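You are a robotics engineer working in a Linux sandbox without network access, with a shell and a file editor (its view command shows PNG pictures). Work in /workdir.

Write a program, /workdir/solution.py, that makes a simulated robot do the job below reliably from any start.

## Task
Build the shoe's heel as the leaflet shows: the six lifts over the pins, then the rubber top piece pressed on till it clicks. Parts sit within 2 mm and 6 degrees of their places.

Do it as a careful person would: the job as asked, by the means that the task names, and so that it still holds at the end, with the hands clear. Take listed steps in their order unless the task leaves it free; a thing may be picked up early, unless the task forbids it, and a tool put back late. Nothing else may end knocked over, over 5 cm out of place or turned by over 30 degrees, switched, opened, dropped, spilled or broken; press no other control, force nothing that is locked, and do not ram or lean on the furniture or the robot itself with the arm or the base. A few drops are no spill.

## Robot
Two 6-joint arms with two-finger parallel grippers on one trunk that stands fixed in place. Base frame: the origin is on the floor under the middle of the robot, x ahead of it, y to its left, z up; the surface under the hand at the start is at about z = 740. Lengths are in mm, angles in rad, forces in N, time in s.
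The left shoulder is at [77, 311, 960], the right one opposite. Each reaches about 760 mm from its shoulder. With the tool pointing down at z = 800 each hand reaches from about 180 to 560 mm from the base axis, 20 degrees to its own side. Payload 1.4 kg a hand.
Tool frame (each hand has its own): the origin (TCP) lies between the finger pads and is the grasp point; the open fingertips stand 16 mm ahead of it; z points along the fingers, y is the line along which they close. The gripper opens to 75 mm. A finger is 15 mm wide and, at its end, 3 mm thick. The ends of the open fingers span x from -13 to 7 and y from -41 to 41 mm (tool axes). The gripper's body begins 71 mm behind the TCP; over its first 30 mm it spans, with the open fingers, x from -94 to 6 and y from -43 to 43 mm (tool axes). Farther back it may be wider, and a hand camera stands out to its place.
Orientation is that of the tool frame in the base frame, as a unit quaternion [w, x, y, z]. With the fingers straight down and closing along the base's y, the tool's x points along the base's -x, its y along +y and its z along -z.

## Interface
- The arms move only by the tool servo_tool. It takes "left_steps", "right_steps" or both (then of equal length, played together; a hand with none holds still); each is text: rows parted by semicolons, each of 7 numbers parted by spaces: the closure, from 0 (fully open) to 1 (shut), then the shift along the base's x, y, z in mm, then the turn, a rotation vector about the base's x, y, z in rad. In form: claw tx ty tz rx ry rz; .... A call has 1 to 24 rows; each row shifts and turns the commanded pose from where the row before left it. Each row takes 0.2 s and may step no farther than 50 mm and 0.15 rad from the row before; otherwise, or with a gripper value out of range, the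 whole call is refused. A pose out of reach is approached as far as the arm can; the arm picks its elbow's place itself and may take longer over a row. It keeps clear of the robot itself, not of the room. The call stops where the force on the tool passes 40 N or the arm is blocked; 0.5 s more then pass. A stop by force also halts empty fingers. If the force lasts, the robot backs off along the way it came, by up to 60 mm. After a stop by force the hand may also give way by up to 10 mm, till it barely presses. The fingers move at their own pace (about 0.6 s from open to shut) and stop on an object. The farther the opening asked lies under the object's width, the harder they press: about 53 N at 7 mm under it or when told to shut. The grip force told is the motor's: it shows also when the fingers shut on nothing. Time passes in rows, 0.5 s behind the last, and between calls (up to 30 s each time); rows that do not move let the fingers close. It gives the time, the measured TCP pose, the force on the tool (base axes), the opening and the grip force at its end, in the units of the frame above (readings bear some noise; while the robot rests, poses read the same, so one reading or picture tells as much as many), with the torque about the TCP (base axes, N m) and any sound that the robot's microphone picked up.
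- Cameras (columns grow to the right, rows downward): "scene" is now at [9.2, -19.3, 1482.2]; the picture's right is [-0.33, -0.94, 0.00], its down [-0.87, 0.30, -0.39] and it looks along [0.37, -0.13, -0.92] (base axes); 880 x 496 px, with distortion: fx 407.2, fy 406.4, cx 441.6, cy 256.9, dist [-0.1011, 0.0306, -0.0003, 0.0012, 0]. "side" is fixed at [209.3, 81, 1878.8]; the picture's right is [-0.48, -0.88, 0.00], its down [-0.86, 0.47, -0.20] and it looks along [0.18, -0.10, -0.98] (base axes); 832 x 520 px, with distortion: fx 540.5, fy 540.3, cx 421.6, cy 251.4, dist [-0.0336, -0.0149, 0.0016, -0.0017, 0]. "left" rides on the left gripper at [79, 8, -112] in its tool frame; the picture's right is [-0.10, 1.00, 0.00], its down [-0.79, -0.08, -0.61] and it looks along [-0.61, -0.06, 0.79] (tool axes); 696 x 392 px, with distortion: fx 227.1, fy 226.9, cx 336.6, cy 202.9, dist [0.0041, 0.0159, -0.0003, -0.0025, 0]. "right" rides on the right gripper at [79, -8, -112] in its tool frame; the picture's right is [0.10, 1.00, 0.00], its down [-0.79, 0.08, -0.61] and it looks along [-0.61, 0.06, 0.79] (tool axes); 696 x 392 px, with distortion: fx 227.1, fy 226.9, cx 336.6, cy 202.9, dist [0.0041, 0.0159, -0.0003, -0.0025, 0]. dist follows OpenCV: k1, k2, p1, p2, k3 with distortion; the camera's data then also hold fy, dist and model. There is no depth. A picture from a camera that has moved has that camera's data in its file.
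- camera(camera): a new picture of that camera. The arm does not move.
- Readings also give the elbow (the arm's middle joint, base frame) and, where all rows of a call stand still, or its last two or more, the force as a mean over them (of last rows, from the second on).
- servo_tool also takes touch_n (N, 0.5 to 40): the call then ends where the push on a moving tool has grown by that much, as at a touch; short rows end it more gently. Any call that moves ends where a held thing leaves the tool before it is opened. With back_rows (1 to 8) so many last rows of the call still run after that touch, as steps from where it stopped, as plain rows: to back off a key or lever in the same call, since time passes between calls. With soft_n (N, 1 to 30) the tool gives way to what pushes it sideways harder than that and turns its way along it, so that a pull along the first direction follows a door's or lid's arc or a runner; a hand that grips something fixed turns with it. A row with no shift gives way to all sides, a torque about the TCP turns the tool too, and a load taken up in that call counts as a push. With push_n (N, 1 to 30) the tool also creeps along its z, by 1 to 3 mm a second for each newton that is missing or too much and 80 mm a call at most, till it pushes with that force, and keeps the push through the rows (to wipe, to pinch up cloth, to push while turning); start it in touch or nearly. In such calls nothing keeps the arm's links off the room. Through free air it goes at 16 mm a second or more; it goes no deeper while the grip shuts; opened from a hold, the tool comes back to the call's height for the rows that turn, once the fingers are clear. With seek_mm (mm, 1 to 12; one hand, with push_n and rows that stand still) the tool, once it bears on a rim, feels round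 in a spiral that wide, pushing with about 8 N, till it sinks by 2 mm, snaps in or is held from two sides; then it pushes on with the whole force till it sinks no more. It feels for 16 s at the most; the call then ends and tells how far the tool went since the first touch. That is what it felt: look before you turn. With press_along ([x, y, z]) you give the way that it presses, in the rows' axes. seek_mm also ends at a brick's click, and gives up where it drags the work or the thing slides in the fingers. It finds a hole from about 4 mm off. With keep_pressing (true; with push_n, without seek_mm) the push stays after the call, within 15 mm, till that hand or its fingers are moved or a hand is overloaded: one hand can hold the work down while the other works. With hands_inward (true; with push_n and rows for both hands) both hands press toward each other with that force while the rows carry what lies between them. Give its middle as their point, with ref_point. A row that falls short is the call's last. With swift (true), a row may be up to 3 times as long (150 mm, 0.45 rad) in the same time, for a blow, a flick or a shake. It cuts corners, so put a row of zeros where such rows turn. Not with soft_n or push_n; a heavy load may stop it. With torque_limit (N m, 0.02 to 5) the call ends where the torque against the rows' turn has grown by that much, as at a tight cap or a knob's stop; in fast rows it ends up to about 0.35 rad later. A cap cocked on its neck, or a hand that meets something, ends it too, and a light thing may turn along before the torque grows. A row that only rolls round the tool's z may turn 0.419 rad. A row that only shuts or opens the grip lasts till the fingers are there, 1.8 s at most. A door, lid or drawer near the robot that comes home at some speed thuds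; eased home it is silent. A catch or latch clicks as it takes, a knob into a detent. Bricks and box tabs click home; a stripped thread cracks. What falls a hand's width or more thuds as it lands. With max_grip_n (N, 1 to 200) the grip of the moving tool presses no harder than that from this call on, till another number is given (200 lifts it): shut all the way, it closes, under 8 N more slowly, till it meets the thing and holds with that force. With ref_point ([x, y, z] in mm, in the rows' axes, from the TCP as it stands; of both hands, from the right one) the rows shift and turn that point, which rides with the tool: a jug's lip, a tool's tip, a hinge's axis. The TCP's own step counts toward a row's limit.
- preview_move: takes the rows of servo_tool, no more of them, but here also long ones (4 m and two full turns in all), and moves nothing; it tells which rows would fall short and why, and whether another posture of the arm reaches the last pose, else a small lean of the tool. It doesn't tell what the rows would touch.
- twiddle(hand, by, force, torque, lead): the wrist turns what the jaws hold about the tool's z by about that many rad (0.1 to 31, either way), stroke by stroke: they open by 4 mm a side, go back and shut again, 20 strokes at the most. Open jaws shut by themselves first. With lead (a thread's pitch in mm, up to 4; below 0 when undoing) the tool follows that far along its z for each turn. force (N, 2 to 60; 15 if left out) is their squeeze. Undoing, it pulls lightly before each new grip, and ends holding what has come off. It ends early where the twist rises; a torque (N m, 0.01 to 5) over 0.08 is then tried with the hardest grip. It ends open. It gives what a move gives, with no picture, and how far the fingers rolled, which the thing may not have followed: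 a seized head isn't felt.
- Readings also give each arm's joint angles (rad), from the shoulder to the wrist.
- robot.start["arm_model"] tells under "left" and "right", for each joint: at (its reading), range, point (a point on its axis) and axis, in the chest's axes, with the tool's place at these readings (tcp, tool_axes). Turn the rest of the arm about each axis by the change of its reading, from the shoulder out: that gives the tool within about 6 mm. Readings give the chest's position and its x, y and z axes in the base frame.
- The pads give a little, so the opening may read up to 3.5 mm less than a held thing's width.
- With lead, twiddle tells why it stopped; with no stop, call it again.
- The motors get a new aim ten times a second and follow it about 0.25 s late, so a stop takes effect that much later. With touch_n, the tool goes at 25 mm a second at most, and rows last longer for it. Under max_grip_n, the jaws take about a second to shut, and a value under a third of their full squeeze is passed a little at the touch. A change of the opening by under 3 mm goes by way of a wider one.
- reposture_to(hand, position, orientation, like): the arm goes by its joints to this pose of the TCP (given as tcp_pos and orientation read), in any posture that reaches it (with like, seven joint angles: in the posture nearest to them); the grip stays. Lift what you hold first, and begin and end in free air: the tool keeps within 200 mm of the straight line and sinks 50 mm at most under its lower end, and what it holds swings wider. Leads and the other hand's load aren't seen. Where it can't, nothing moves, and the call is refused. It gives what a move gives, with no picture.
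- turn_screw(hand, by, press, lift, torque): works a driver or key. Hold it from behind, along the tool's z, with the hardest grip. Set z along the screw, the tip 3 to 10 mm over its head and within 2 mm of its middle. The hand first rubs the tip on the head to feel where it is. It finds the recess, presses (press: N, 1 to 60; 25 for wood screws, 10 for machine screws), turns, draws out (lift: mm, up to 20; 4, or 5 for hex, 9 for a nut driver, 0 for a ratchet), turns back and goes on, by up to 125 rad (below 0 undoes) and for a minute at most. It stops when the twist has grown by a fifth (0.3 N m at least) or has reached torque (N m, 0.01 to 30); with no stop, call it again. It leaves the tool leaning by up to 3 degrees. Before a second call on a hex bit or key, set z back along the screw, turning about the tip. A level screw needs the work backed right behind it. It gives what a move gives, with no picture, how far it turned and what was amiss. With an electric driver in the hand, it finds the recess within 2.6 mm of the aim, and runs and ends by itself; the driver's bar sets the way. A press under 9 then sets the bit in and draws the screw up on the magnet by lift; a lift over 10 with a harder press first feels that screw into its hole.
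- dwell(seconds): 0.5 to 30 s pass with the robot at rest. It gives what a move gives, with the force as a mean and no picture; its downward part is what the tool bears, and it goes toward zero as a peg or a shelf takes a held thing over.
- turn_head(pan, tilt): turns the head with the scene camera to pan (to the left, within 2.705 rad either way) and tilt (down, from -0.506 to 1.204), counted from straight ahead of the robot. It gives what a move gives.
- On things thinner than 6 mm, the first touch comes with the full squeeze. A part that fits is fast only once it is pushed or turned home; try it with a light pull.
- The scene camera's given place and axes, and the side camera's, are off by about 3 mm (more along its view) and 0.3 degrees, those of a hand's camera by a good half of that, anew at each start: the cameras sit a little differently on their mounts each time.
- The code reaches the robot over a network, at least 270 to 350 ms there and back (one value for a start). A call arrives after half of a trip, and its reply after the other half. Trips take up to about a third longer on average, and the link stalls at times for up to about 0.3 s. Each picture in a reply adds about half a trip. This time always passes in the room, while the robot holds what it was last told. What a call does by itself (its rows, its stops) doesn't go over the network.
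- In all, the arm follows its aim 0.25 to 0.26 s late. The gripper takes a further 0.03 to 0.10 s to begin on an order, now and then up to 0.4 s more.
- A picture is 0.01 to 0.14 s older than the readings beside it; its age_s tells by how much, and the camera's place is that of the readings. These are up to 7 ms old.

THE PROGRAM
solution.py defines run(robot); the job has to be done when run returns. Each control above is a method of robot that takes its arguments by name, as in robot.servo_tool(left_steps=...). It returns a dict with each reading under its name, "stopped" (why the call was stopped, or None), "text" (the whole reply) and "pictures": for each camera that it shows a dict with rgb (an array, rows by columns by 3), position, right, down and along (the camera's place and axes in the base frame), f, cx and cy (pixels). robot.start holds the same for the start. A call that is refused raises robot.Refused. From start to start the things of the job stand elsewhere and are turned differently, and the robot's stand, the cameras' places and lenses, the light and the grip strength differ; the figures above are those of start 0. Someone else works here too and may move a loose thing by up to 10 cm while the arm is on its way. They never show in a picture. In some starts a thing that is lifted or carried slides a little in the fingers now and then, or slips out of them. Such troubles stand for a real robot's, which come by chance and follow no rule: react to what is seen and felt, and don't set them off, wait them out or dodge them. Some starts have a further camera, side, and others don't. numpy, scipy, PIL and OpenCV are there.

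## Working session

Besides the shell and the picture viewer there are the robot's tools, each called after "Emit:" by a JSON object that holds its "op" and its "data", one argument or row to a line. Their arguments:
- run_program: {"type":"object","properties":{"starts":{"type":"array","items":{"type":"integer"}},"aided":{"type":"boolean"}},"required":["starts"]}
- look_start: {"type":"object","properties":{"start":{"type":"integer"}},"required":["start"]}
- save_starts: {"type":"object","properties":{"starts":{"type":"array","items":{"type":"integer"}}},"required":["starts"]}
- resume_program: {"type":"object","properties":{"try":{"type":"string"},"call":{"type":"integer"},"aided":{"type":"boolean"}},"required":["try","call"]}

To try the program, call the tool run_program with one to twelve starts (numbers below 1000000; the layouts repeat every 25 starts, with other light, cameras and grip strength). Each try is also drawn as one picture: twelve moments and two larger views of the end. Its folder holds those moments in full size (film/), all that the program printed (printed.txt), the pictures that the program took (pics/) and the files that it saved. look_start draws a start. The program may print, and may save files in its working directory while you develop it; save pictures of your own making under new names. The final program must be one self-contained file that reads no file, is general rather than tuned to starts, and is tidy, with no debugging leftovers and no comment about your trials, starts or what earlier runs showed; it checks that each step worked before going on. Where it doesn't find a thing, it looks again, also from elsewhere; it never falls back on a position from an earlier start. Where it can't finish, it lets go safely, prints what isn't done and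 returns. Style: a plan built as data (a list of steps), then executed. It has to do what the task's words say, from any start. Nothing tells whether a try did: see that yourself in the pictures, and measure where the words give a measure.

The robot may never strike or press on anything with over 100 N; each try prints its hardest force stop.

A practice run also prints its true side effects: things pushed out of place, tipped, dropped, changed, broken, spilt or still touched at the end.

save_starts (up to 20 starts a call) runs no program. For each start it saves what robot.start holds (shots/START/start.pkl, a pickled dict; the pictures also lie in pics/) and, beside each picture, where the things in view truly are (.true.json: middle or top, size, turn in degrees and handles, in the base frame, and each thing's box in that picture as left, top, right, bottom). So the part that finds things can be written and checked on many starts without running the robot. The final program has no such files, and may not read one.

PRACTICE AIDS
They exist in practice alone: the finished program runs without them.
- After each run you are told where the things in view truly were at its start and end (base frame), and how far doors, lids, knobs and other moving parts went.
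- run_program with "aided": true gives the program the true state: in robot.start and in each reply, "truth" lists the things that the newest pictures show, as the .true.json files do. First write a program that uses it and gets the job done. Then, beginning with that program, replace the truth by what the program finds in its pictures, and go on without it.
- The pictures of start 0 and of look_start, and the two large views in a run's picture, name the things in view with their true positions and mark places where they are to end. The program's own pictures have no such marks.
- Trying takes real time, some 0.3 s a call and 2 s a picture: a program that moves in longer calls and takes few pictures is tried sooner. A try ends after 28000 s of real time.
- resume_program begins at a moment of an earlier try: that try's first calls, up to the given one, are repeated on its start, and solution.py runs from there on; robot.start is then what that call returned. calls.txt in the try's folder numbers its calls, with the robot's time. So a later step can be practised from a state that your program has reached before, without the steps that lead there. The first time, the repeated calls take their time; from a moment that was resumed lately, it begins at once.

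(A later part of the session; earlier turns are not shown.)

```bash
cd /workdir; cat > tmp/m.py <<'E'
import pickle, numpy as np, glob, json
for i in list(range(16))+[25,26,27,28,50,51]:
    s=pickle.load(open(f'shots/{i}/start.pkl','rb'))
    p=s['pictures']
    print(i,s['left_tcp_pos'],s['right_tcp_pos'],s['left_orientation'],s['head pan, tilt'],list(p), round(p['scene']['f']),p['left']['f'],p['right']['f'],p['left']['rgb'].shape, s['chest position'])
for i in [0,1,2,25,26]:
    s=pickle.load(open(f'shots/{i}/start.pkl','rb'))
    print([l for l in s['text'].split('\n') if 'joint' in l]); 
    from scipy.spatial.transform import Rotation as R
    for h in ['left','right']:
        q=s[h+'_orientation']; Rm=R.from_quat([*q[1:],q[0]]).as_matrix(); p=s['pictures'][h]
        print(h,Rm.T@(p['position']-s[h+'_tcp_pos']),Rm.T@p['along'],Rm.T@p['right'],p['dist'],p['cx'],p['cy'])
E
python3 tmp/m.py
```

```text
0 [258.9, 463.6, 1021.8] [263.8, -459.2, 1021.4] [0.001, 0.0, 1.0, 0.008] [-0.335, 1.166] ['scene', 'right', 'left', 'side'] 407 227.1 227.1 (392, 696, 3) [0.0, 0.1, 960.0]
1 [257.4, 470.8, 1021.9] [267.0, -454.4, 1021.4] [0.001, -0.001, 1.0, 0.006] [-0.169, 0.77] ['scene', 'right', 'left', 'side'] 360 227.1 227.1 (392, 696, 3) [0.0, -0.0, 960.0]
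2 [298.4, 156.2, 1025.2] [255.8, -96.1, 1024.1] [0.01, -0.001, 1.0, -0.004] [-0.093, 0.962] ['scene', 'right', 'left', 'side'] 461 227.1 227.1 (392, 696, 3) [0.0, -0.0, 960.2]
3 [258.7, 469.7, 1022.8] [261.6, -76.5, 1023.9] [0.0, -0.001, 1.0, 0.007] [-0.155, 0.991] ['scene', 'right', 'left', 'side'] 429 227.1 227.1 (392, 696, 3) [0.0, 0.1, 960.1]
4 [260.8, 467.9, 1022.3] [298.0, -149.6, 1024.0] [0.002, -0.001, 1.0, 0.007] [-0.014, 0.974] ['scene', 'right', 'left', 'side'] 387 227.1 227.1 (392, 696, 3) [-0.0, -0.0, 960.2]
5 [255.6, 472.6, 1023.5] [252.9, -103.1, 1023.7] [0.003, -0.001, 1.0, 0.005] [-0.143, 1.016] ['scene', 'right', 'left', 'side'] 340 227.1 227.1 (392, 696, 3) [0.0, -0.0, 959.9]
6 [255.2, 467.7, 1022.0] [267.2, -455.0, 1021.3] [0.001, -0.001, 1.0, 0.009] [0.019, 0.969] ['scene', 'right', 'left', 'side'] 452 227.1 227.1 (392, 696, 3) [0.0, 0.1, 960.1]
7 [257.1, 471.8, 1023.6] [267.8, -453.9, 1022.3] [0.001, -0.002, 1.0, 0.008] [-0.237, 0.815] ['scene', 'right', 'left', 'side'] 441 227.1 227.1 (392, 696, 3) [-0.2, 0.2, 960.1]
8 [250.8, 472.0, 1022.4] [262.4, -74.7, 1024.4] [0.002, -0.001, 1.0, 0.007] [-0.016, 0.972] ['scene', 'right', 'left', 'side'] 399 227.1 227.1 (392, 696, 3) [-0.0, 0.1, 960.0]
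9 [254.4, 468.7, 1022.4] [299.4, -146.2, 1023.9] [0.002, -0.001, 1.0, 0.007] [-0.206, 1.119] ['scene', 'right', 'left', 'side'] 416 227.1 227.1 (392, 696, 3) [0.0, -0.0, 960.2]
10 [254.3, 469.6, 1021.7] [259.7, -84.5, 1024.2] [0.001, -0.001, 1.0, 0.01] [0.038, 0.995] ['scene', 'right', 'left', 'side'] 451 227.1 227.1 (392, 696, 3) [0.0, 0.1, 960.1]
11 [255.5, 467.9, 1021.8] [268.2, -454.2, 1022.9] [0.001, 0.0, 1.0, 0.007] [-0.026, 0.902] ['scene', 'right', 'left', 'side'] 384 227.1 227.1 (392, 696, 3) [-0.1, 0.1, 959.9]
12 [258.8, 463.7, 1021.3] [248.7, -112.7, 1024.3] [0.002, -0.002, 1.0, 0.007] [-0.047, 0.967] ['scene', 'right', 'left', 'side'] 341 227.1 227.1 (392, 696, 3) [-0.0, -0.1, 960.0]
13 [255.6, 465.9, 1023.0] [266.5, -456.1, 1019.3] [0.001, -0.001, 1.0, 0.007] [0.192, 0.911] ['scene', 'right', 'left', 'side'] 422 227.1 227.1 (392, 696, 3) [0.1, 0.0, 959.9]
14 [252.6, 469.8, 1021.6] [263.3, -70.3, 1023.7] [0.001, -0.001, 1.0, 0.008] [0.019, 0.939] ['scene', 'right', 'left', 'side'] 410 227.1 227.1 (392, 696, 3) [-0.0, 0.0, 960.1]
15 [253.3, 468.9, 1022.0] [269.1, -452.8, 1021.8] [0.001, -0.002, 1.0, 0.007] [-0.171, 1.105] ['scene', 'right', 'left', 'side'] 454 227.1 227.1 (392, 696, 3) [0.1, -0.0, 959.9]
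25 [290.7, 164.8, 1023.9] [295.4, -154.1, 1023.8] [0.002, 0.0, 1.0, -0.001] [0.045, 0.986] ['scene', 'right', 'left', 'side'] 393 227.1 227.1 (392, 696, 3) [-0.1, 0.0, 960.0]
26 [255.2, 467.5, 1021.4] [267.7, -454.5, 1021.1] [0.001, -0.002, 1.0, 0.006] [0.148, 0.759] ['scene', 'right', 'left', 'side'] 343 227.1 227.1 (392, 696, 3) [-0.1, 0.2, 959.9]
27 [252.4, 469.6, 1025.0] [269.7, -451.5, 1022.4] [0.001, 0.001, 1.0, 0.006] [-0.019, 0.869] ['scene', 'right', 'left', 'side'] 466 227.1 227.1 (392, 696, 3) [-0.2, -0.0, 959.9]
28 [258.4, 469.5, 1022.9] [298.5, -150.1, 1023.9] [0.0, -0.001, 1.0, 0.007] [0.037, 0.983] ['scene', 'right', 'left', 'side'] 410 227.1 227.1 (392, 696, 3) [0.1, 0.1, 959.9]
50 [258.9, 464.0, 1022.3] [262.5, -458.2, 1020.7] [0.001, 0.0, 1.0, 0.008] [-0.187, 1.0] ['scene', 'right', 'left', 'side'] 388 227.1 227.1 (392, 696, 3) [0.0, 0.0, 960.1]
51 [257.7, 471.2, 1022.3] [267.0, -454.8, 1020.8] [0.002, -0.002, 1.0, 0.007] [0.075, 1.04] ['scene', 'right', 'left', 'side'] 406 227.1 227.1 (392, 696, 3) [0.0, -0.1, 960.0]
['left_joint angles: [-0.586, 0.08, 0.0, 1.574, 1.477, 1.583, -0.585]', 'right_joint angles: [-0.564, 0.086, 0.0, 1.571, 1.475, 1.583, -0.562]']
left [  78.775343      7.19725598 -112.3569973 ] [-0.60821744 -0.05966052  0.79146473] [-0.09601348  0.99540786  0.00131768] [ 0.0041  0.0159 -0.0003 -0.0025  0.    ] 336.6 202.9
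right [  79.76100137   -8.25530755 -112.24331854] [-0.60851136  0.06017605  0.7912669 ] [ 9.83062152e-02  9.95132456e-01 -1.17265860e-04] [ 0.0041  0.0159 -0.0003 -0.0025  0.    ] 336.6 202.9
['left_joint angles: [-0.611, 0.094, 0.0, 1.56, 1.478, 1.58, -0.607]', 'right_joint angles: [-0.546, 0.089, 0.0, 1.566, 1.477, 1.58, -0.541]']
left [  78.86101948    7.80720093 -112.47331781] [-0.60891171 -0.05870899  0.79107926] [-9.55023455e-02  9.95379792e-01  3.34281097e-04] [ 0.0041  0.0159 -0.0003 -0.0025  0.    ] 336.6 202.9
right [  78.3082633    -7.72391963 -112.83247301] [-0.60831975  0.05954759  0.79150455] [0.09920228 0.99511322 0.00137092] [ 0.0041  0.0159 -0.0003 -0.0025  0.    ] 336.6 202.9
['left_joint angles: [0.471, 0.166, 0.0, 1.463, 1.491, 1.573, 0.471]', 'right_joint angles: [0.705, 0.175, 0.0, 1.459, 1.506, 1.573, 0.702]']
left [  78.7598545     8.37068993 -111.9674813 ] [-0.60918721 -0.06256114  0.79056252] [-0.10009781  0.99493859  0.00162282] [ 0.0041  0.0159 -0.0003 -0.0025  0.    ] 336.6 202.9
right [  78.29455907   -7.22901632 -112.71398912] [-0.60789176  0.05734422  0.79203718] [ 9.37286854e-02  9.95580286e-01 -8.68573709e-05] [ 0.0041  0.0159 -0.0003 -0.0025  0.    ] 336.6 202.9
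['left_joint angles: [0.457, 0.141, 0.0, 1.499, 1.499, 1.571, 0.457]', 'right_joint angles: [0.478, 0.176, 0.0, 1.457, 1.504, 1.564, 0.475]']
left [  78.95093585    7.57546792 -112.43207734] [-0.60773808 -0.06081904  0.7917605 ] [-0.09849279  0.9951036   0.00100378] [ 0.0041  0.0159 -0.0003 -0.0025  0.    ] 336.6 202.9
right [  79.557299     -7.40521973 -112.78855836] [-0.60953019  0.05841908  0.79065483] [9.58246181e-02 9.95407549e-01 3.66847264e-04] [ 0.0041  0.0159 -0.0003 -0.0025  0.    ] 336.6 202.9
['left_joint angles: [-0.606, 0.077, 0.0, 1.58, 1.475, 1.58, -0.604]', 'right_joint angles: [-0.548, 0.091, 0.0, 1.567, 1.475, 1.58, -0.541]']
left [  78.74779474    7.66475015 -112.47575929] [-0.60860616 -0.05892991  0.79128343] [-9.77954666e-02  9.95201194e-01 -9.64197368e-04] [ 0.0041  0.0159 -0.0003 -0.0025  0.    ] 336.6 202.9
right [  78.50669057   -8.31907667 -112.32609892] [-0.60831855  0.05974757  0.79150215] [9.85000722e-02 9.95209035e-01 6.72545645e-04] [ 0.0041  0.0159 -0.0003 -0.0025  0.    ] 336.6 202.9
```

```bash
cd /workdir; mkdir -p dev; cat > dev/kin.py <<'E'
import numpy as np, pickle
from scipy.spatial.transform import Rotation as Rot
from scipy.optimize import least_squares
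class Arm:
    def __init__(s,m):
        s.idx=[0,1,3,4,5,6]
        s.at=np.array(m['at'])[s.idx]; s.rng=np.array(m['range'])[s.idx]
        s.pt=np.array(m['point'])[s.idx]+[0,0,960]; s.ax=np.array(m['axis'])[s.idx]; s.ax/=np.linalg.norm(s.ax,axis=1)[:,None]
        s.p=np.array(m['tcp'])+[0,0,960]; s.R=Rot.from_matrix(np.array(m['tool_axes']).T).as_matrix()
    def fk(s,q):
        R=np.eye(3);t=np.zeros(3)
        for i in range(6):
            Ri=Rot.from_rotvec(s.ax[i]*(q[i]-s.at[i])).as_matrix()
            t=t+R@(s.pt[i]-Ri@s.pt[i]); R=R@Ri
        return R@s.p+t,R@s.R
    def ik(s,p,R,q0=None):
        def f(q):
            a,b=s.fk(q); return np.r_[a-p,200*Rot.from_matrix(b@R.T).as_rotvec()]
        r=least_squares(f,np.clip(s.at if q0 is None else q0,s.rng[:,0]+1e-3,s.rng[:,1]-1e-3),bounds=(s.rng[:,0],s.rng[:,1]))
        return r.x,np.linalg.norm(r.fun)
DOWN=np.diag([-1.,1,-1])
def ori(yaw,pitch):
    return Rot.from_euler('z',yaw,degrees=True).as_matrix()@Rot.from_euler('y',-pitch,degrees=True).as_matrix()@DOWN
if __name__=='__main__':
    s=pickle.load(open('shots/0/start.pkl','rb'))
    np.set_printoptions(precision=2,suppress=True)
    for h,pts in (('left',[(500,-45,920),(500,-45,870),(565,180,775)]),('right',[(500,-45,920),(500,-45,870),(550,-370,775)])):
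        a=Arm(s['arm_model'][h]); sg=1 if h=='left' else -1
        for p in pts:
            for yaw,pitch in [(0,0),(0,15),(0,25),(0,35),(0,45),(0,60),(-90*sg,20),(-90*sg,35),(90*sg,0),(90*sg,-15),(90*sg,-30)]:
                q,e=a.ik(np.array(p),ori(yaw,pitch)); print(h,p,yaw,pitch,q,round(e,1))
E
python3 dev/kin.py
```

```text
left (500, -45, 920) 0 0 [0.62 1.2  0.24 1.47 1.56 0.64] 61.1
left (500, -45, 920) 0 15 [0.66 1.19 0.24 1.39 1.73 0.64] 29.6
left (500, -45, 920) 0 25 [0.7  1.18 0.24 1.34 1.85 0.65] 8.5
left (500, -45, 920) 0 35 [0.74 0.91 0.8  0.95 1.97 0.64] 0.0
left (500, -45, 920) 0 45 [0.77 0.75 1.16 0.61 2.09 0.6 ] 0.0
left (500, -45, 920) 0 60 [0.83 0.63 1.52 0.12 2.26 0.5 ] 0.0
left (500, -45, 920) -90 20 [ 0.64  1.18  0.24  1.41  1.3  -0.88] 23.4
left (500, -45, 920) -90 35 [ 0.58  1.12  0.39  1.27  1.07 -0.9 ] 0.0
left (500, -45, 920) 90 0 [0.57 1.13 0.38 1.54 1.54 2.06] 31.7
left (500, -45, 920) 90 -15 [0.52 1.19 0.29 1.54 1.33 2.06] 10.1
left (500, -45, 920) 90 -30 [0.46 0.9  0.94 1.06 1.1  2.06] 6.6
left (500, -45, 870) 0 0 [0.62 1.29 0.24 1.42 1.57 0.64] 50.7
left (500, -45, 870) 0 15 [0.66 1.28 0.24 1.34 1.73 0.64] 18.9
left (500, -45, 870) 0 25 [0.7  1.17 0.47 1.17 1.85 0.65] 0.0
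left (500, -45, 870) 0 35 [0.74 0.91 1.   0.75 1.97 0.64] 0.0
left (500, -45, 870) 0 45 [0.77 0.79 1.29 0.44 2.09 0.6 ] 0.0
left (500, -45, 870) 0 60 [ 0.83  0.71  1.6  -0.04  2.26  0.5 ] 0.0
left (500, -45, 870) -90 20 [ 0.64  1.28  0.24  1.36  1.29 -0.89] 12.8
left (500, -45, 870) -90 35 [ 0.58  1.03  0.77  0.98  1.07 -0.9 ] 0.0
left (500, -45, 870) 90 0 [0.57 1.26 0.29 1.54 1.54 2.06] 23.8
left (500, -45, 870) 90 -15 [0.52 1.08 0.69 1.24 1.33 2.06] 10.0
left (500, -45, 870) 90 -30 [0.46 0.94 1.08 0.89 1.1  2.06] 6.6
left (565, 180, 775) 0 0 [0.21 1.46 0.24 1.37 1.57 0.22] 18.5
left (565, 180, 775) 0 15 [0.23 1.1  0.96 0.83 1.63 0.23] 0.0
left (565, 180, 775) 0 25 [0.25 0.92 1.32 0.47 1.67 0.23] 0.0
left (565, 180, 775) 0 35 [0.26 0.82 1.6  0.13 1.72 0.22] 0.0
left (565, 180, 775) 0 45 [ 0.28  0.76  1.81 -0.2   1.77  0.2 ] 0.0
left (565, 180, 775) 0 60 [ 0.3   0.77  2.05 -0.71  1.83  0.16] 0.0
left (565, 180, 775) -90 20 [ 0.2   1.16  0.83  1.08  1.23 -1.35] 0.0
left (565, 180, 775) -90 35 [ 0.12  1.13  0.94  0.99  0.96 -1.43] 0.0
left (565, 180, 775) 90 0 [0.15 1.17 0.83 1.14 1.57 1.72] 0.0
left (565, 180, 775) 90 -15 [0.07 1.16 0.92 1.04 1.31 1.64] 0.0
left (565, 180, 775) 90 -30 [-0.    1.21  0.94  1.    1.05  1.57] 0.0
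right (500, -45, 920) 0 0 [0.48 1.13 0.35 1.54 1.57 0.49] 32.8
right (500, -45, 920) 0 15 [0.53 1.06 0.44 1.41 1.7  0.51] 0.0
right (500, -45, 920) 0 25 [0.56 0.77 1.01 0.99 1.8  0.51] 0.0
right (500, -45, 920) 0 35 [0.59 0.61 1.33 0.68 1.9  0.5 ] 0.0
right (500, -45, 920) 0 45 [0.62 0.5  1.58 0.38 2.   0.47] 0.0
right (500, -45, 920) 0 60 [ 0.68  0.41  1.89 -0.09  2.14  0.38] 0.0
right (500, -45, 920) 90 20 [ 0.5   1.02  0.53  1.42  1.27 -1.05] 0.0
right (500, -45, 920) 90 35 [ 0.42  0.8   0.98  1.09  1.02 -1.07] 0.0
right (500, -45, 920) -90 0 [0.45 0.98 0.62 1.54 1.57 2.02] 1.3
right (500, -45, 920) -90 -15 [0.37 0.81 0.99 1.24 1.33 1.95] 0.0
right (500, -45, 920) -90 -30 [0.3  0.74 1.23 1.01 1.07 1.91] 0.0
right (500, -45, 870) 0 0 [0.48 1.27 0.25 1.54 1.57 0.49] 21.2
right (500, -45, 870) 0 15 [0.53 0.98 0.8  1.13 1.7  0.51] 0.0
right (500, -45, 870) 0 25 [0.56 0.78 1.19 0.8  1.8  0.51] 0.0
right (500, -45, 870) 0 35 [0.59 0.65 1.46 0.5  1.9  0.5 ] 0.0
right (500, -45, 870) 0 45 [0.62 0.56 1.69 0.21 2.   0.47] 0.0
right (500, -45, 870) 0 60 [ 0.68  0.51  1.96 -0.26  2.14  0.38] 0.0
right (500, -45, 870) 90 20 [ 0.5   0.96  0.84  1.17  1.27 -1.05] 0.0
right (500, -45, 870) 90 35 [ 0.42  0.81  1.15  0.9   1.02 -1.07] 0.0
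right (500, -45, 870) -90 0 [0.45 0.96 0.86 1.32 1.57 2.02] 0.0
right (500, -45, 870) -90 -15 [0.37 0.84 1.15 1.06 1.33 1.95] 0.0
right (500, -45, 870) -90 -30 [0.3  0.79 1.34 0.84 1.07 1.91] 0.0
right (550, -370, 775) 0 0 [-0.13  1.46  0.24  1.43  1.57 -0.13] 3.4
right (550, -370, 775) 0 15 [-0.14  0.98  1.19  0.71  1.53 -0.14] 0.0
right (550, -370, 775) 0 25 [-0.15  0.83  1.5   0.38  1.51 -0.14] 0.0
right (550, -370, 775) 0 35 [-0.16  0.74  1.75  0.05  1.48 -0.13] 0.0
right (550, -370, 775) 0 45 [-0.17  0.69  1.95 -0.28  1.45 -0.12] 0.0
right (550, -370, 775) 0 60 [-0.19  0.72  2.18 -0.8   1.41 -0.09] 0.0
right (550, -370, 775) 90 20 [-0.17  1.11  0.93  1.16  1.23 -1.75] 0.0
right (550, -370, 775) 90 35 [-0.26  1.24  0.71  1.37  0.98 -1.88] 0.0
right (550, -370, 775) -90 0 [-0.23  1.12  0.93  1.09  1.57  1.34] 0.0
right (550, -370, 775) -90 -15 [-0.31  1.26  0.72  1.24  1.32  1.25] 0.0
right (550, -370, 775) -90 -30 [-0.37  1.54  0.26  1.54  1.09  1.16] 3.2
```

Emit:
{"op": "look_start", "data": {
  "start": 12
}}

```text
t: 0.0
left_tcp_pos: [258.8, 463.7, 1021.3]
left_orientation: [0.002, -0.002, 1.0, 0.007]
left_contact_force: [0.1, -0.1, 0.2]
left_moment: [0.0, 0.01, 0.0]
left_gripper_width: 75.0
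left_grasp_force: 0.0
left_joint angles: [-0.588, 0.08, 0.0, 1.578, 1.473, 1.581, -0.585]
left_elbow: [94.1, 323.0, 1223.1]
right_tcp_pos: [248.7, -112.7, 1024.3]
right_orientation: [0.001, -0.001, 1.0, 0.004]
right_contact_force: [-0.4, -0.1, -0.7]
right_moment: [0.06, -0.01, 0.01]
right_gripper_width: 75.0
right_grasp_force: 0.2
right_joint angles: [0.675, 0.108, 0.0, 1.536, 1.492, 1.567, 0.674]
right_elbow: [97.9, -269.8, 1222.0]
chest position: [-0.0, -0.1, 960.0]
chest axes: [[1.0, 0.0, 0.0], [0.0, 1.0, 0.0], [0.0, 0.0, 1.0]]
head pan, tilt: [-0.047, 0.967]
pictures: runs/004_start12/pics/000_scene.png, runs/004_start12/pics/000_right.png, runs/004_start12/pics/000_left.png, runs/004_start12/pics/000_side.png
```

View /workdir/runs/004_start12/pics/000_right.png

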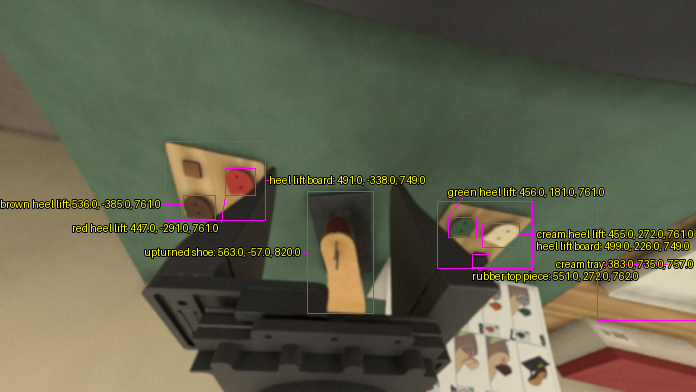

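```bash
cd /workdir; cat > dev/xlib.py <<'E'
import numpy as np, pickle, os
from scipy.spatial.transform import Rotation as Rot
np.set_printoptions(precision=2,suppress=True,linewidth=160)
DOWN=np.diag([-1.,1,-1])
def ori(yaw,pitch):
    return Rot.from_euler('z',yaw,degrees=True).as_matrix()@Rot.from_euler('y',-pitch,degrees=True).as_matrix()@DOWN
def qmat(q): return Rot.from_quat([q[1],q[2],q[3],q[0]]).as_matrix()
class X:
    def __init__(s,robot):
        s.r=robot; s.last=robot.start; s.claw={'left':0.,'right':0.}; s.log=[]
    def pose(s,h): return np.array(s.last[h+'_tcp_pos']),qmat(s.last[h+'_orientation'])
    def rows(s,h,rows,**kw):
        s.last=s.r.servo_tool(**{h+'_steps':'; '.join(' '.join('%.4f'%v for v in r) for r in rows)},**kw)
        return s.last
    def rel(s,h,d,rv=(0,0,0),step=40,n=None,hold=0,**kw):
        d=np.array(d,float);rv=np.array(rv,float)
        n=n or int(max(1,np.ceil(np.linalg.norm(d)/step),np.ceil(np.linalg.norm(rv)/0.12)))
        return s.rows(h,[[s.claw[h],*(d/n),*(rv/n)]]*n+[[s.claw[h],0,0,0,0,0,0]]*hold,**kw)
    def go(s,h,p,R,it=1,**kw):
        for i in range(it):
            a,b=s.pose(h); s.rel(h,np.array(p)-a,Rot.from_matrix(R@b.T).as_rotvec(),**kw)
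            a,b=s.pose(h); print(h,'go',np.array(p),'err',a-p,np.degrees(Rot.from_matrix(b@R.T).as_rotvec()),s.last[h+'_contact_force'],s.last['stopped'],list(s.last['pictures']))
    def snap(s,cam,tag=''):
        r=s.r.camera(camera=cam); s.log.append((tag,cam,r)); return r
    def save(s): pickle.dump(s.log,open('log.pkl','wb'))
E
cat dev/xlib.py > solution.py; cat >> solution.py <<'E'
def run(robot):
    x=X(robot); print(os.getcwd())
    T={t['name']:t for t in robot.start['truth']}
    print(T['upturned shoe'])
    sh=T['upturned shoe']; a=np.radians(sh['yaw']+90); u=np.array([np.cos(a),np.sin(a),0]); yaw=sh['yaw']+90
    heel=np.array([*sh['centre'][:2],0])-u*85
    x.go('right',[400,-200,1000],ori(yaw,25),it=3)
    print(x.last['text'])
    for i in range(3):
        x.rel('right',[0,0,0]); print(x.pose('right')[0])
    for i in range(6):
        x.rel('right',[1,0,0]); print(x.pose('right')[0])
    for i in range(6):
        x.rel('right',[-1,0,0]); print(x.pose('right')[0])
    x.go('right',heel+[0,0,960],ori(yaw,25),it=2); r=x.snap('right'); print(r['text'])
    x.go('right',heel+[0,0,930],ori(yaw,25),it=2); x.snap('right'); x.snap('scene')
    x.go('right',heel+[0,0,925],ori(yaw,40),it=2); x.snap('right')
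    x.go('right',heel+[40,0,925],ori(yaw,55),it=2); x.snap('right')
    x.go('right',heel+[0,0,950],ori(yaw,25),it=1)
    x.go('right',[450,-300,950],ori(0,25),it=1)
    b=T['brown heel lift']
    x.go('right',np.array(b['centre'])+[0,0,50],ori(b['yaw']+90,25),it=2); x.snap('right')
    x.go('right',np.array(b['centre'])+[0,0,25],ori(b['yaw']+90,25),it=2); x.snap('right')
    x.go('right',[450,-300,950],ori(0,25),it=1)
    b=T['rubber top piece']
    x.go('left',[450,300,950],ori(0,35),it=1)
    x.go('left',np.array(b['centre'])+[0,0,50],ori(b['yaw']+90,35),it=2); x.snap('left')
    x.go('left',np.array(b['centre'])+[0,0,25],ori(b['yaw']+90,35),it=2); x.snap('left'); x.snap('scene')
    x.go('left',[450,200,980],ori(0,35),it=1)
    x.go('left',heel+[0,0,930],ori(yaw,35),it=2); x.snap('left'); x.snap('scene')
    x.go('left',[450,200,980],ori(0,35),it=1)
    x.save()
E
```

```text
(no output)
```

Emit:
{"op": "run_program", "data": {
  "starts": [0],
  "aided": true
}}

```text
start 0: the program ran to its end; ended at 62 s after 54 calls; force stops 0; side effects: none; picture: runs/005_start0/film.png
truly, at the start (base frame, mm): upturned shoe middle [575.0, -56.0, 820.0], turned -99.0 degrees; brown heel lift middle [524.0, -373.0, 761.0], turned -97.0 degrees; cream heel lift middle [458.0, 256.0, 761.0], turned -95.0 degrees; red heel lift middle [461.0, -261.0, 761.0], turned -90.0 degrees; blue heel lift middle [563.0, 177.0, 761.0], turned -88.0 degrees; green heel lift middle [472.0, 166.0, 761.0], turned -73.0 degrees; orange heel lift middle [552.0, -286.0, 761.0], turned -114.0 degrees; rubber top piece middle [553.0, 268.0, 762.0], turned -83.0 degrees; heel lift board middle [492.0, -317.0, 749.0], turned -105.0 degrees; cream tray middle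 [383.0, 735.0, 757.0], turned -90.0 degrees; heel lift board middle [508.0, 216.0, 749.0], turned -83.0 degrees
truly, at the end (base frame, mm): upturned shoe middle [575.0, -56.0, 820.0], turned -99.0 degrees; brown heel lift middle [524.0, -373.0, 761.0], turned -97.0 degrees; cream heel lift middle [458.0, 256.0, 761.0], turned -95.0 degrees; red heel lift middle [461.0, -261.0, 761.0], turned -90.0 degrees; blue heel lift middle [563.0, 177.0, 761.0], turned -88.0 degrees; green heel lift middle [472.0, 166.0, 761.0], turned -73.0 degrees; orange heel lift middle [552.0, -286.0, 761.0], turned -114.0 degrees; rubber top piece middle [553.0, 268.0, 762.0], turned -83.0 degrees; heel lift board middle [492.0, -317.0, 749.0], turned -105.0 degrees; heel lift board middle [508.0, 216.0, 749.0], turned -83.0 degrees; heel leaflet middle [735.0, 265.0, 873.0], turned -89.0 degrees

[ 405.5 -198.2  999.8]
[ 406.8 -198.5  998.2]
[ 406.8 -198.5  998.3]
[ 406.7 -198.2  998.4]
[ 406.4 -197.6  998.7]
[ 406.5 -197.7  998.6]
[ 405.8 -197.7  998.2]
[ 404.8 -197.7  998.4]
[ 405.  -198.2  998.3]
right go [491.05 -42.7  960.  ] err [-2.25 -1.    1.5 ] [ 0.42 -0.18  0.17] [-10.2, -7.5, -5.2] None []
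right go [491.05 -42.7  960.  ] err [-0.05  0.4   0.  ] [-0.08 -0.03 -0.18] [-1.7, -1.3, 1.3] None []
taken
right go [491.05 -42.7  930.  ] err [-0.85 -1.8  -4.4 ] [-0.47  0.7  -0.29] [9.8, 7.3, 2.6] None []
right go [491.05 -42.7  930.  ] err [-0.65  0.3  -1.9 ] [-0.34  0.13 -0.  ] [-1.1, -1.2, -2.2] None []
right go [491.05 -42.7  925.  ] err [1.95 0.8  3.3 ] [0.42 0.12 0.49] [4.3, 5.9, 0.9] None []
right go [491.05 -42.7  925.  ] err [-0.55  0.4   0.2 ] [-0.07 -0.35  0.07] [3.3, 2.2, 1.1] None []
right go [531.05 -42.7  925.  ] err [0.45 0.4  1.6 ] [ 0.28 -0.26 -0.03] [1.7, 1.1, 1.6] None []
right go [531.05 -42.7  925.  ] err [ 0.35 -1.3   1.3 ] [ 0.15  0.01 -0.24] [3.8, 3.1, 1.1] None []
right go [491.05 -42.7  950.  ] err [-2.15  1.1   1.  ] [-0.12 -0.58  0.88] [-6.8, -4.2, -3.3] None []
right go [ 450 -300  950] err [ 0.2  0.2 -1.6] [-0.5   0.87 -0.93] [1.5, 0.7, 1.8] None []
right go [ 524. -373.  811.] err [0.  1.7 2.2] [ 0.14 -0.35  0.46] [-8.6, 1.8, 1.4] None []
right go [ 524. -373.  811.] err [ 0.1  0.3 -1. ] [ 0.19 -0.24  0.23] [-3.3, 0.3, 0.6] None []
right go [ 524. -373.  786.] err [ 2.4 -0.3  3.4] [-0.26 -0.33  0.14] [-0.9, 0.0, 2.7] None []
right go [ 524. -373.  786.] err [-0.9 -0.6 -0.9] [-0.07  0.13 -0.06] [1.5, -0.5, 1.4] None []
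right go [ 450 -300  950] err [ 0.6  0.5 -9.9] [ 0.66  0.99 -0.32] [-0.5, -1.2, -5.4] None []
left go [450 300 950] err [-1.5  1.3  2.3] [-0.33 -0.28 -0.1 ] [0.5, 0.8, 0.4] None []
left go [553. 268. 812.] err [-0.2  0.6 -2.5] [ 0.23  0.5  -0.18] [-8.1, 1.9, 0.5] None []
left go [553. 268. 812.] err [ 0.8 -0.6 -1.4] [-0.11  0.12  0.18] [1.7, 0.6, 0.3] None []
left go [553. 268. 787.] err [ 1.9 -1.3  4.7] [-0.16 -0.25  0.04] [-4.2, 0.9, 1.9] None []
left go [553. 268. 787.] err [ 0.   0.1 -0.7] [-0.09 -0.24  0.18] [1.3, 0.9, 0.9] None []
left go [450 200 980] err [ 0.5  1.7 -7.7] [0.58 0.56 0.06] [-2.2, 1.3, -3.1] None []
left go [491.05 -42.7  930.  ] err [-0.55 -2.    6.9 ] [-0.33 -0.35 -0.35] [-8.8, 7.5, -3.5] None []
left go [491.05 -42.7  930.  ] err [-0.15 -1.8   2.6 ] [-0.39 -0.24 -0.14] [0.9, -0.3, 0.4] None []
left go [450 200 980] err [ 0.4  2.5 -4.2] [0.41 0.45 0.61] [6.6, -3.2, 2.0] None []
```

```bash
cd /workdir; ls -R runs/005_start0 | head -50; head -52 runs/005_start0/printed.txt; head -20 runs/005_start0/calls.txt | cut -c1-200
```

```text
runs/005_start0:
calls.txt
film
film.png
log.pkl
pics
printed.txt
solution.py

runs/005_start0/film:
00_0s.png
01_5s.png
02_11s.png
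03_22s.png
04_27s.png
05_32s.png
06_39s.png
07_45s.png
08_50s.png
09_59s.png
10_60s.png
11_62s.png

runs/005_start0/pics:
000_left.json
000_left.png
000_right.json
000_right.png
000_scene.json
000_scene.png
000_side.json
000_side.png
025_right.json
025_right.png
028_right.json
028_right.png
029_scene.json
029_scene.png
032_right.json
032_right.png
036_right.json
036_right.png
042_right.json
042_right.png
045_right.json
045_right.png
052_left.json
052_left.png
055_left.json
055_left.png
/workdir/runs/005_start0
{'name': 'upturned shoe', 'centre': [575.0, -56.0, 820.0], 'size': [130.0, 260.0, 159.0], 'yaw': -99.0, 'tilt': 0, 'foot_top_z': [740.0, 899.0]}
right go [ 400 -200 1000] err [-4.4 -1.8  0.4] [-0.09  0.22 -0.07] [-5.1, -2.3, -4.5] None []
right go [ 400 -200 1000] err [1.  0.2 0.4] [ 0.04  0.08 -0.16] [-6.8, -2.7, -4.1] None []
right go [ 400 -200 1000] err [ 2.8  0.5 -0.5] [ 0.1  -0.26 -0.02] [2.1, 1.7, 3.1] None []
t: 4.4
left_tcp_pos: [259.0, 463.6, 1021.8]
left_orientation: [0.001, 0.0, 1.0, 0.008]
left_contact_force: [-0.4, -0.4, -0.2]
left_moment: [0.02, -0.01, -0.01]
left_gripper_width: 75.0
left_grasp_force: 0.1
left_joint angles: [-0.585, 0.08, 0.0, 1.574, 1.477, 1.583, -0.585]
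left_elbow: [94.1, 323.0, 1223.0]
right_tcp_pos: [402.8, -199.5, 999.5]
right_orientation: [0.218, 0.077, 0.973, -0.016]
right_contact_force: [2.1, 1.7, 3.1]
right_moment: [-0.03, 0.06, -0.03]
right_gripper_width: 75.0
right_grasp_force: 0.1
right_joint angles: [0.325, 0.108, 0.0, 1.646, 0.99, 1.768, 0.443]
right_elbow: [105.9, -285.0, 1222.1]
right joints allow a turn about the tool's z of: [1.571, -2.618]
chest position: [0.0, 0.1, 960.0]
chest axes: [[1.0, 0.0, 0.0], [0.0, 1.0, 0.0], [0.0, 0.0, 1.0]]
head pan, tilt: [-0.335, 1.166]
[ 402.4 -199.1  999.3]
[ 402.4 -199.1  999.2]
[ 402.3 -199.1  999.2]
[ 402.5 -199.2  999.1]
[ 402.4 -199.1  999.1]
[ 403.8 -198.8  998.9]
[ 405.5 -198.2  999.8]
[ 406.8 -198.5  998.2]
[ 406.8 -198.5  998.3]
[ 406.7 -198.2  998.4]
[ 406.4 -197.6  998.7]
[ 406.5 -197.7  998.6]
[ 405.8 -197.7  998.2]
[ 404.8 -197.7  998.4]
[ 405.  -198.2  998.3]
right go [491.05 -42.7  960.  ] err [-2.25 -1.    1.5 ] [ 0.42 -0.18  0.17] [-10.2, -7.5, -5.2] None []
right go [491.05 -42.7  960.  ] err [-0.05  0.4   0.  ] [-0.08 -0.03 -0.18] [-1.7, -1.3, 1.3] None []
taken
right go [491.05 -42.7  930.  ] err [-0.85 -1.8  -4.4 ] [-0.47  0.7  -0.29] [9.8, 7.3, 2.6] None []
right go [491.05 -42.7  930.  ] err [-0.65  0.3  -1.9 ] [-0.34  0.13 -0.  ] [-1.1, -1.2, -2.2] None []
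right go [491.05 -42.7  925.  ] err [1.95 0.8  3.3 ] [0.42 0.12 0.49] [4.3, 5.9, 0.9] None []
right go [491.05 -42.7  925.  ] err [-0.55  0.4   0.2 ] [-0.07 -0.35  0.07] [3.3, 2.2, 1.1] None []
right go [531.05 -42.7  925.  ] err [0.45 0.4  1.6 ] [ 0.28 -0.26 -0.03] [1.7, 1.1, 1.6] None []
right go [531.05 -42.7  925.  ] err [ 0.35 -1.3   1.3 ] [ 0.15  0.01 -0.24] [3.8, 3.1, 1.1] None []
right go [491.05 -42.7  950.  ] err [-2.15  1.1   1.  ] [-0.12 -0.58  0.88] [-6.8, -4.2, -3.3] None []
right go [ 450 -300  950] err [ 0.2  0.2 -1.6] [-0.5   0.87 -0.93] [1.5, 0.7, 1.8] None []
1 2.3 s servo_tool
2 3.4 s servo_tool
3 4.4 s servo_tool
4 5.4 s servo_tool
5 6.5 s servo_tool
6 7.6 s servo_tool
7 8.6 s servo_tool
8 9.7 s servo_tool
9 10.7 s servo_tool
10 11.7 s servo_tool
11 12.7 s servo_tool
12 13.8 s servo_tool
13 14.8 s servo_tool
14 15.9 s servo_tool
15 17.0 s servo_tool
16 18.0 s servo_tool
17 19.0 s servo_tool
18 20.2 s servo_tool
19 22.0 s servo_tool
20 23.0 s servo_tool
```

```bash
cd /workdir; cat > dev/mont.py <<'E'
import sys, cv2, numpy as np
def grid(l,n):
    h=max(i.shape[0] for i in l); w=max(i.shape[1] for i in l)
    l=[cv2.copyMakeBorder(i,0,h-i.shape[0],0,w-i.shape[1],0) for i in l]
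    while len(l)%n: l.append(np.zeros_like(l[0]))
    return np.vstack([np.hstack(l[i:i+n]) for i in range(0,len(l),n)])
if __name__=='__main__':
    out,n,sc,crop=sys.argv[1],int(sys.argv[2]),float(sys.argv[3]),sys.argv[4]
    l=[]
    for f in sys.argv[5:]:
        im=cv2.imread(f)
        if crop!='-':
            a=list(map(int,crop.split(','))); im=im[a[1]:a[3],a[0]:a[2]]
        if 'left' in f or 'right' in f: im=im[::-1,::-1]
        im=cv2.resize(im,None,fx=sc,fy=sc,interpolation=cv2.INTER_CUBIC)
        cv2.putText(im,f.split('/')[-1][:-4],(3,14),0,0.5,(0,255,255),1)
        l.append(im)
    cv2.imwrite(out,grid(l,n))
E
P=runs/005_start0/pics; ls $P/*.png | tail -5; python3 dev/mont.py tmp/a.png 3 2 200,60,480,330 $P/025_right.png $P/028_right.png $P/032_right.png $P/036_right.png $P/042_right.png $P/045_right.png $P/052_left.png $P/055_left.png $P/06*_left.png
```

```text
runs/005_start0/pics/052_left.png
runs/005_start0/pics/055_left.png
runs/005_start0/pics/056_scene.png
runs/005_start0/pics/061_left.png
runs/005_start0/pics/062_scene.png
```

View /workdir/tmp/a.png

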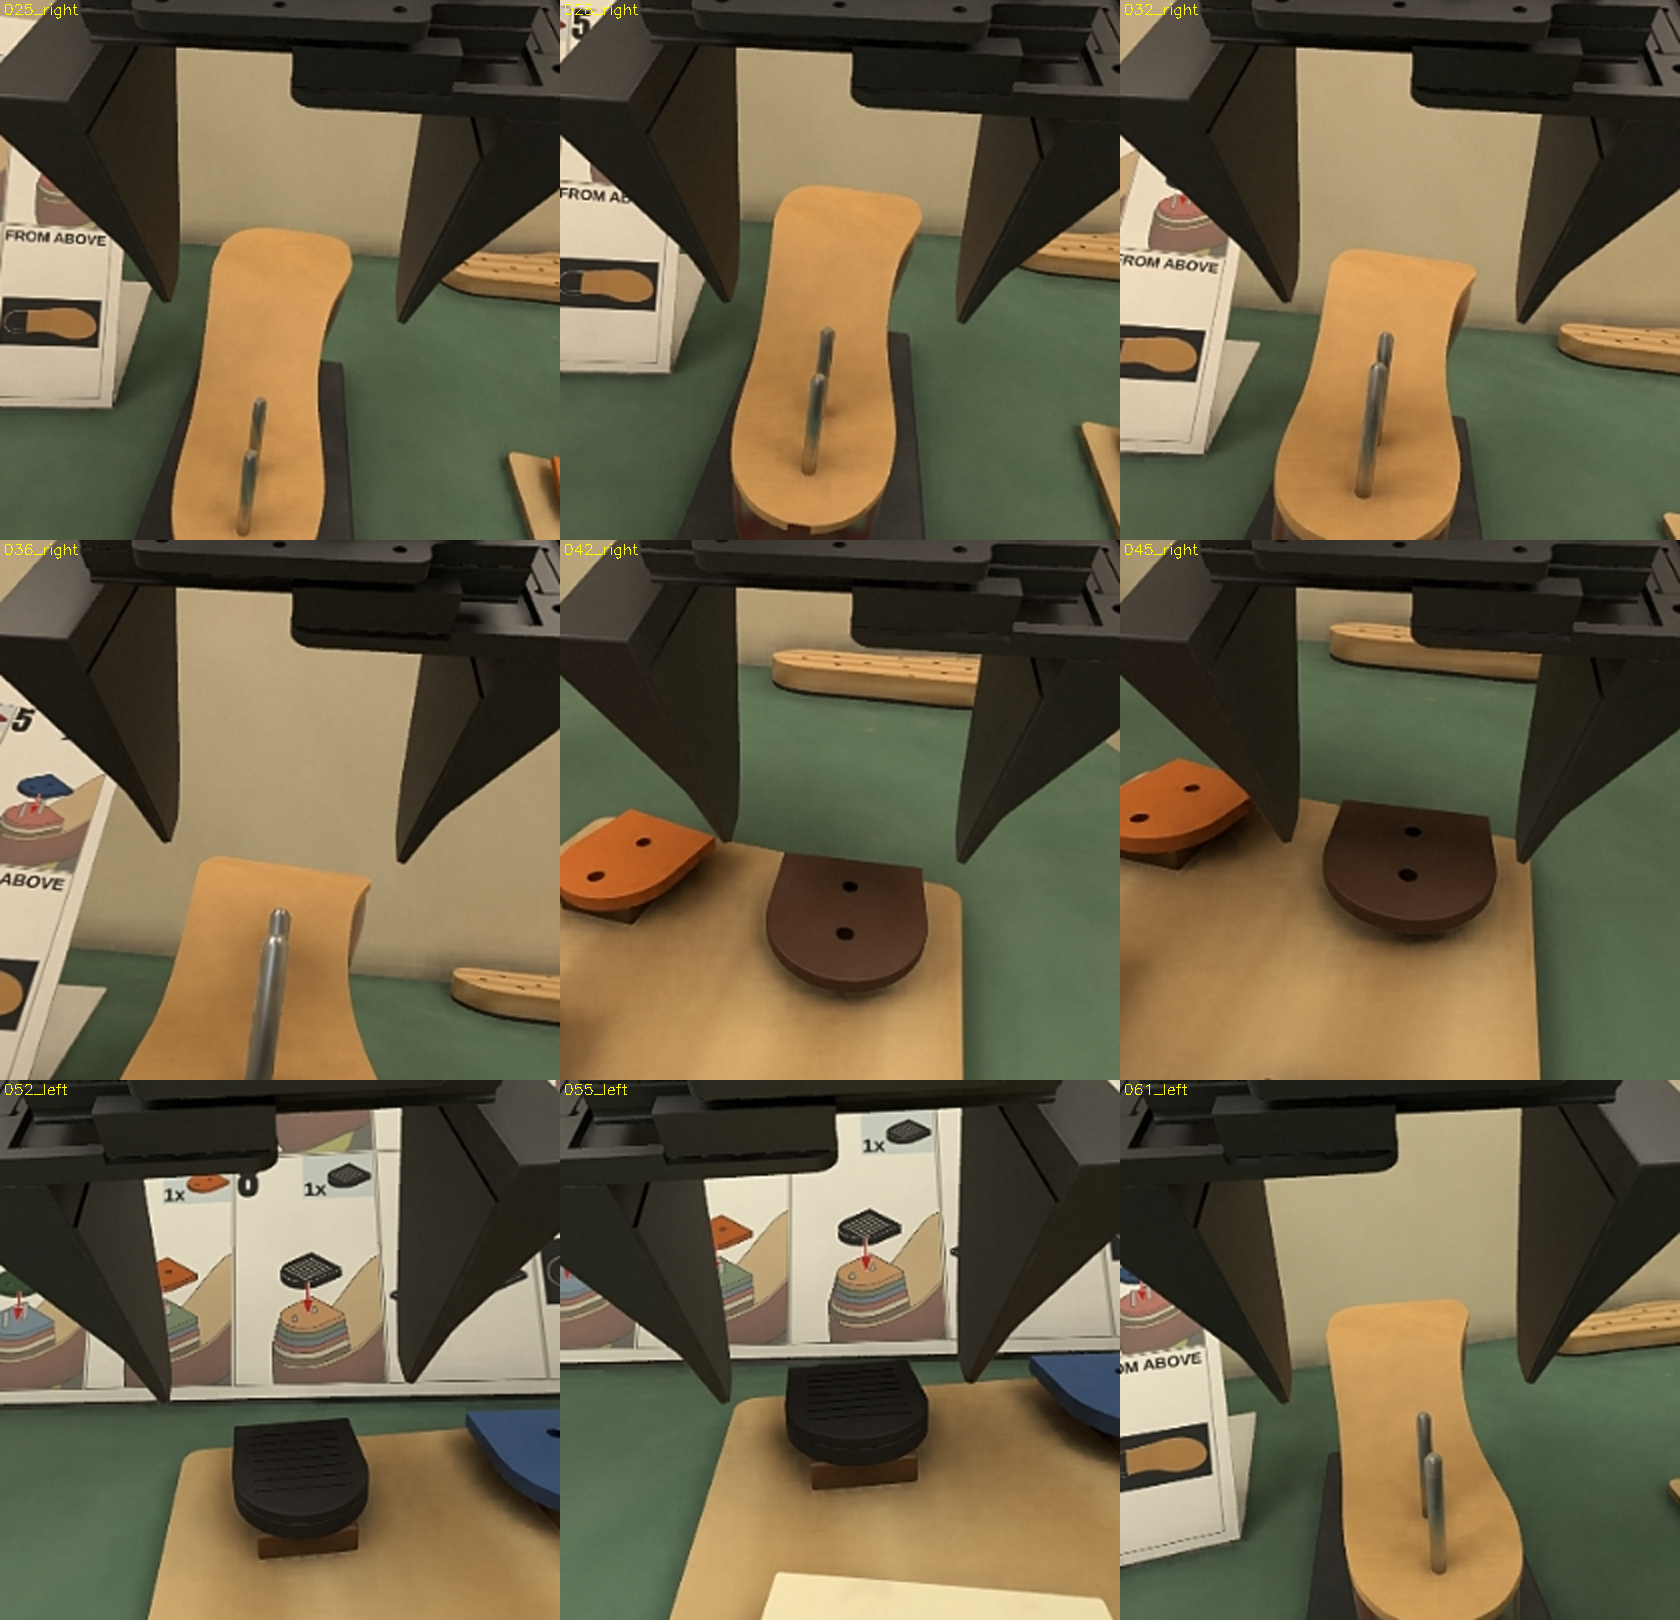

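```bash
cd /workdir; cat > tmp/m.py <<'E'
import sys; sys.path.insert(0,'dev')
from kin import *
import json
s=pickle.load(open('shots/0/start.pkl','rb'))
A={h:Arm(s['arm_model'][h]) for h in ('left','right')}
def minp(h,p,yaw):
    for pitch in range(0,75,3):
        q,e=A[h].ik(np.array(p),ori(yaw,pitch))
        if e<0.5 and q[2]>0.75: return pitch
    return 99
for i in range(16):
    T={t['name']:t for t in json.load(open(f'shots/{i}/pics/000_scene.true.json'))['things']}
    sh=T['upturned shoe']; yaw=sh['yaw']+90; a=np.radians(yaw)
    p=np.array([sh['centre'][0]-80*np.cos(a),sh['centre'][1]-80*np.sin(a),925])
    print(i,p.round(),yaw,'L',minp('left',p,yaw),'Lside',minp('left',p,yaw-90),'R',minp('right',p,yaw),'| parts',[minp(h,np.array(T[n]['centre'])+[0,0,35],T[n]['yaw']+90) for h,n in (('left','blue heel lift'),('left','rubber top piece'),('right','brown heel lift'),('right','orange heel lift'))])
E
python3 tmp/m.py; P=runs/005_start0/pics; python3 dev/mont.py tmp/a.png 4 5 300,95,385,215 $P/028_right.png $P/036_right.png $P/061_left.png $P/045_right.png
```

```text
0 [496. -43. 925.] -9.0 L 33 Lside 51 R 21 | parts [12, 6, 0, 6]
1 [498. -23. 925.] -15.0 L 30 Lside 60 R 27 | parts [9, 9, 3, 6]
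2 [494. -12. 925.] -1.0 L 30 Lside 36 R 24 | parts [12, 6, 0, 6]
3 [502. -47. 925.] -6.0 L 36 Lside 51 R 21 | parts [12, 6, 3, 3]
4 [491. -53. 925.] -6.0 L 33 Lside 48 R 18 | parts [9, 9, 9, 3]
5 [515. -27. 925.] 0.0 L 36 Lside 45 R 27 | parts [18, 12, 15, 12]
6 [499. -35. 925.] 2.0 L 36 Lside 39 R 21 | parts [9, 9, 6, 0]
7 [505. -41. 925.] 2.0 L 36 Lside 42 R 24 | parts [12, 12, 6, 3]
8 [503. -22. 925.] -9.0 L 30 Lside 51 R 27 | parts [6, 3, 0, 0]
9 [493. -63. 925.] 2.0 L 39 Lside 42 R 18 | parts [12, 9, 6, 3]
10 [498. -57. 925.] 12.0 L 45 Lside 39 R 18 | parts [9, 3, 3, 0]
11 [497. -45. 925.] -5.0 L 33 Lside 48 R 21 | parts [6, 6, 6, 9]
12 [487. -82. 925.] 18.0 L 57 Lside 36 R 12 | parts [9, 6, 6, 3]
13 [505. -59. 925.] 7.0 L 42 Lside 42 R 21 | parts [9, 6, 6, 3]
14 [498. -53. 925.] 4.0 L 39 Lside 42 R 18 | parts [12, 9, 3, 0]
15 [505. -21. 925.] -15.0 L 30 Lside 66 R 30 | parts [9, 3, 6, 0]
```

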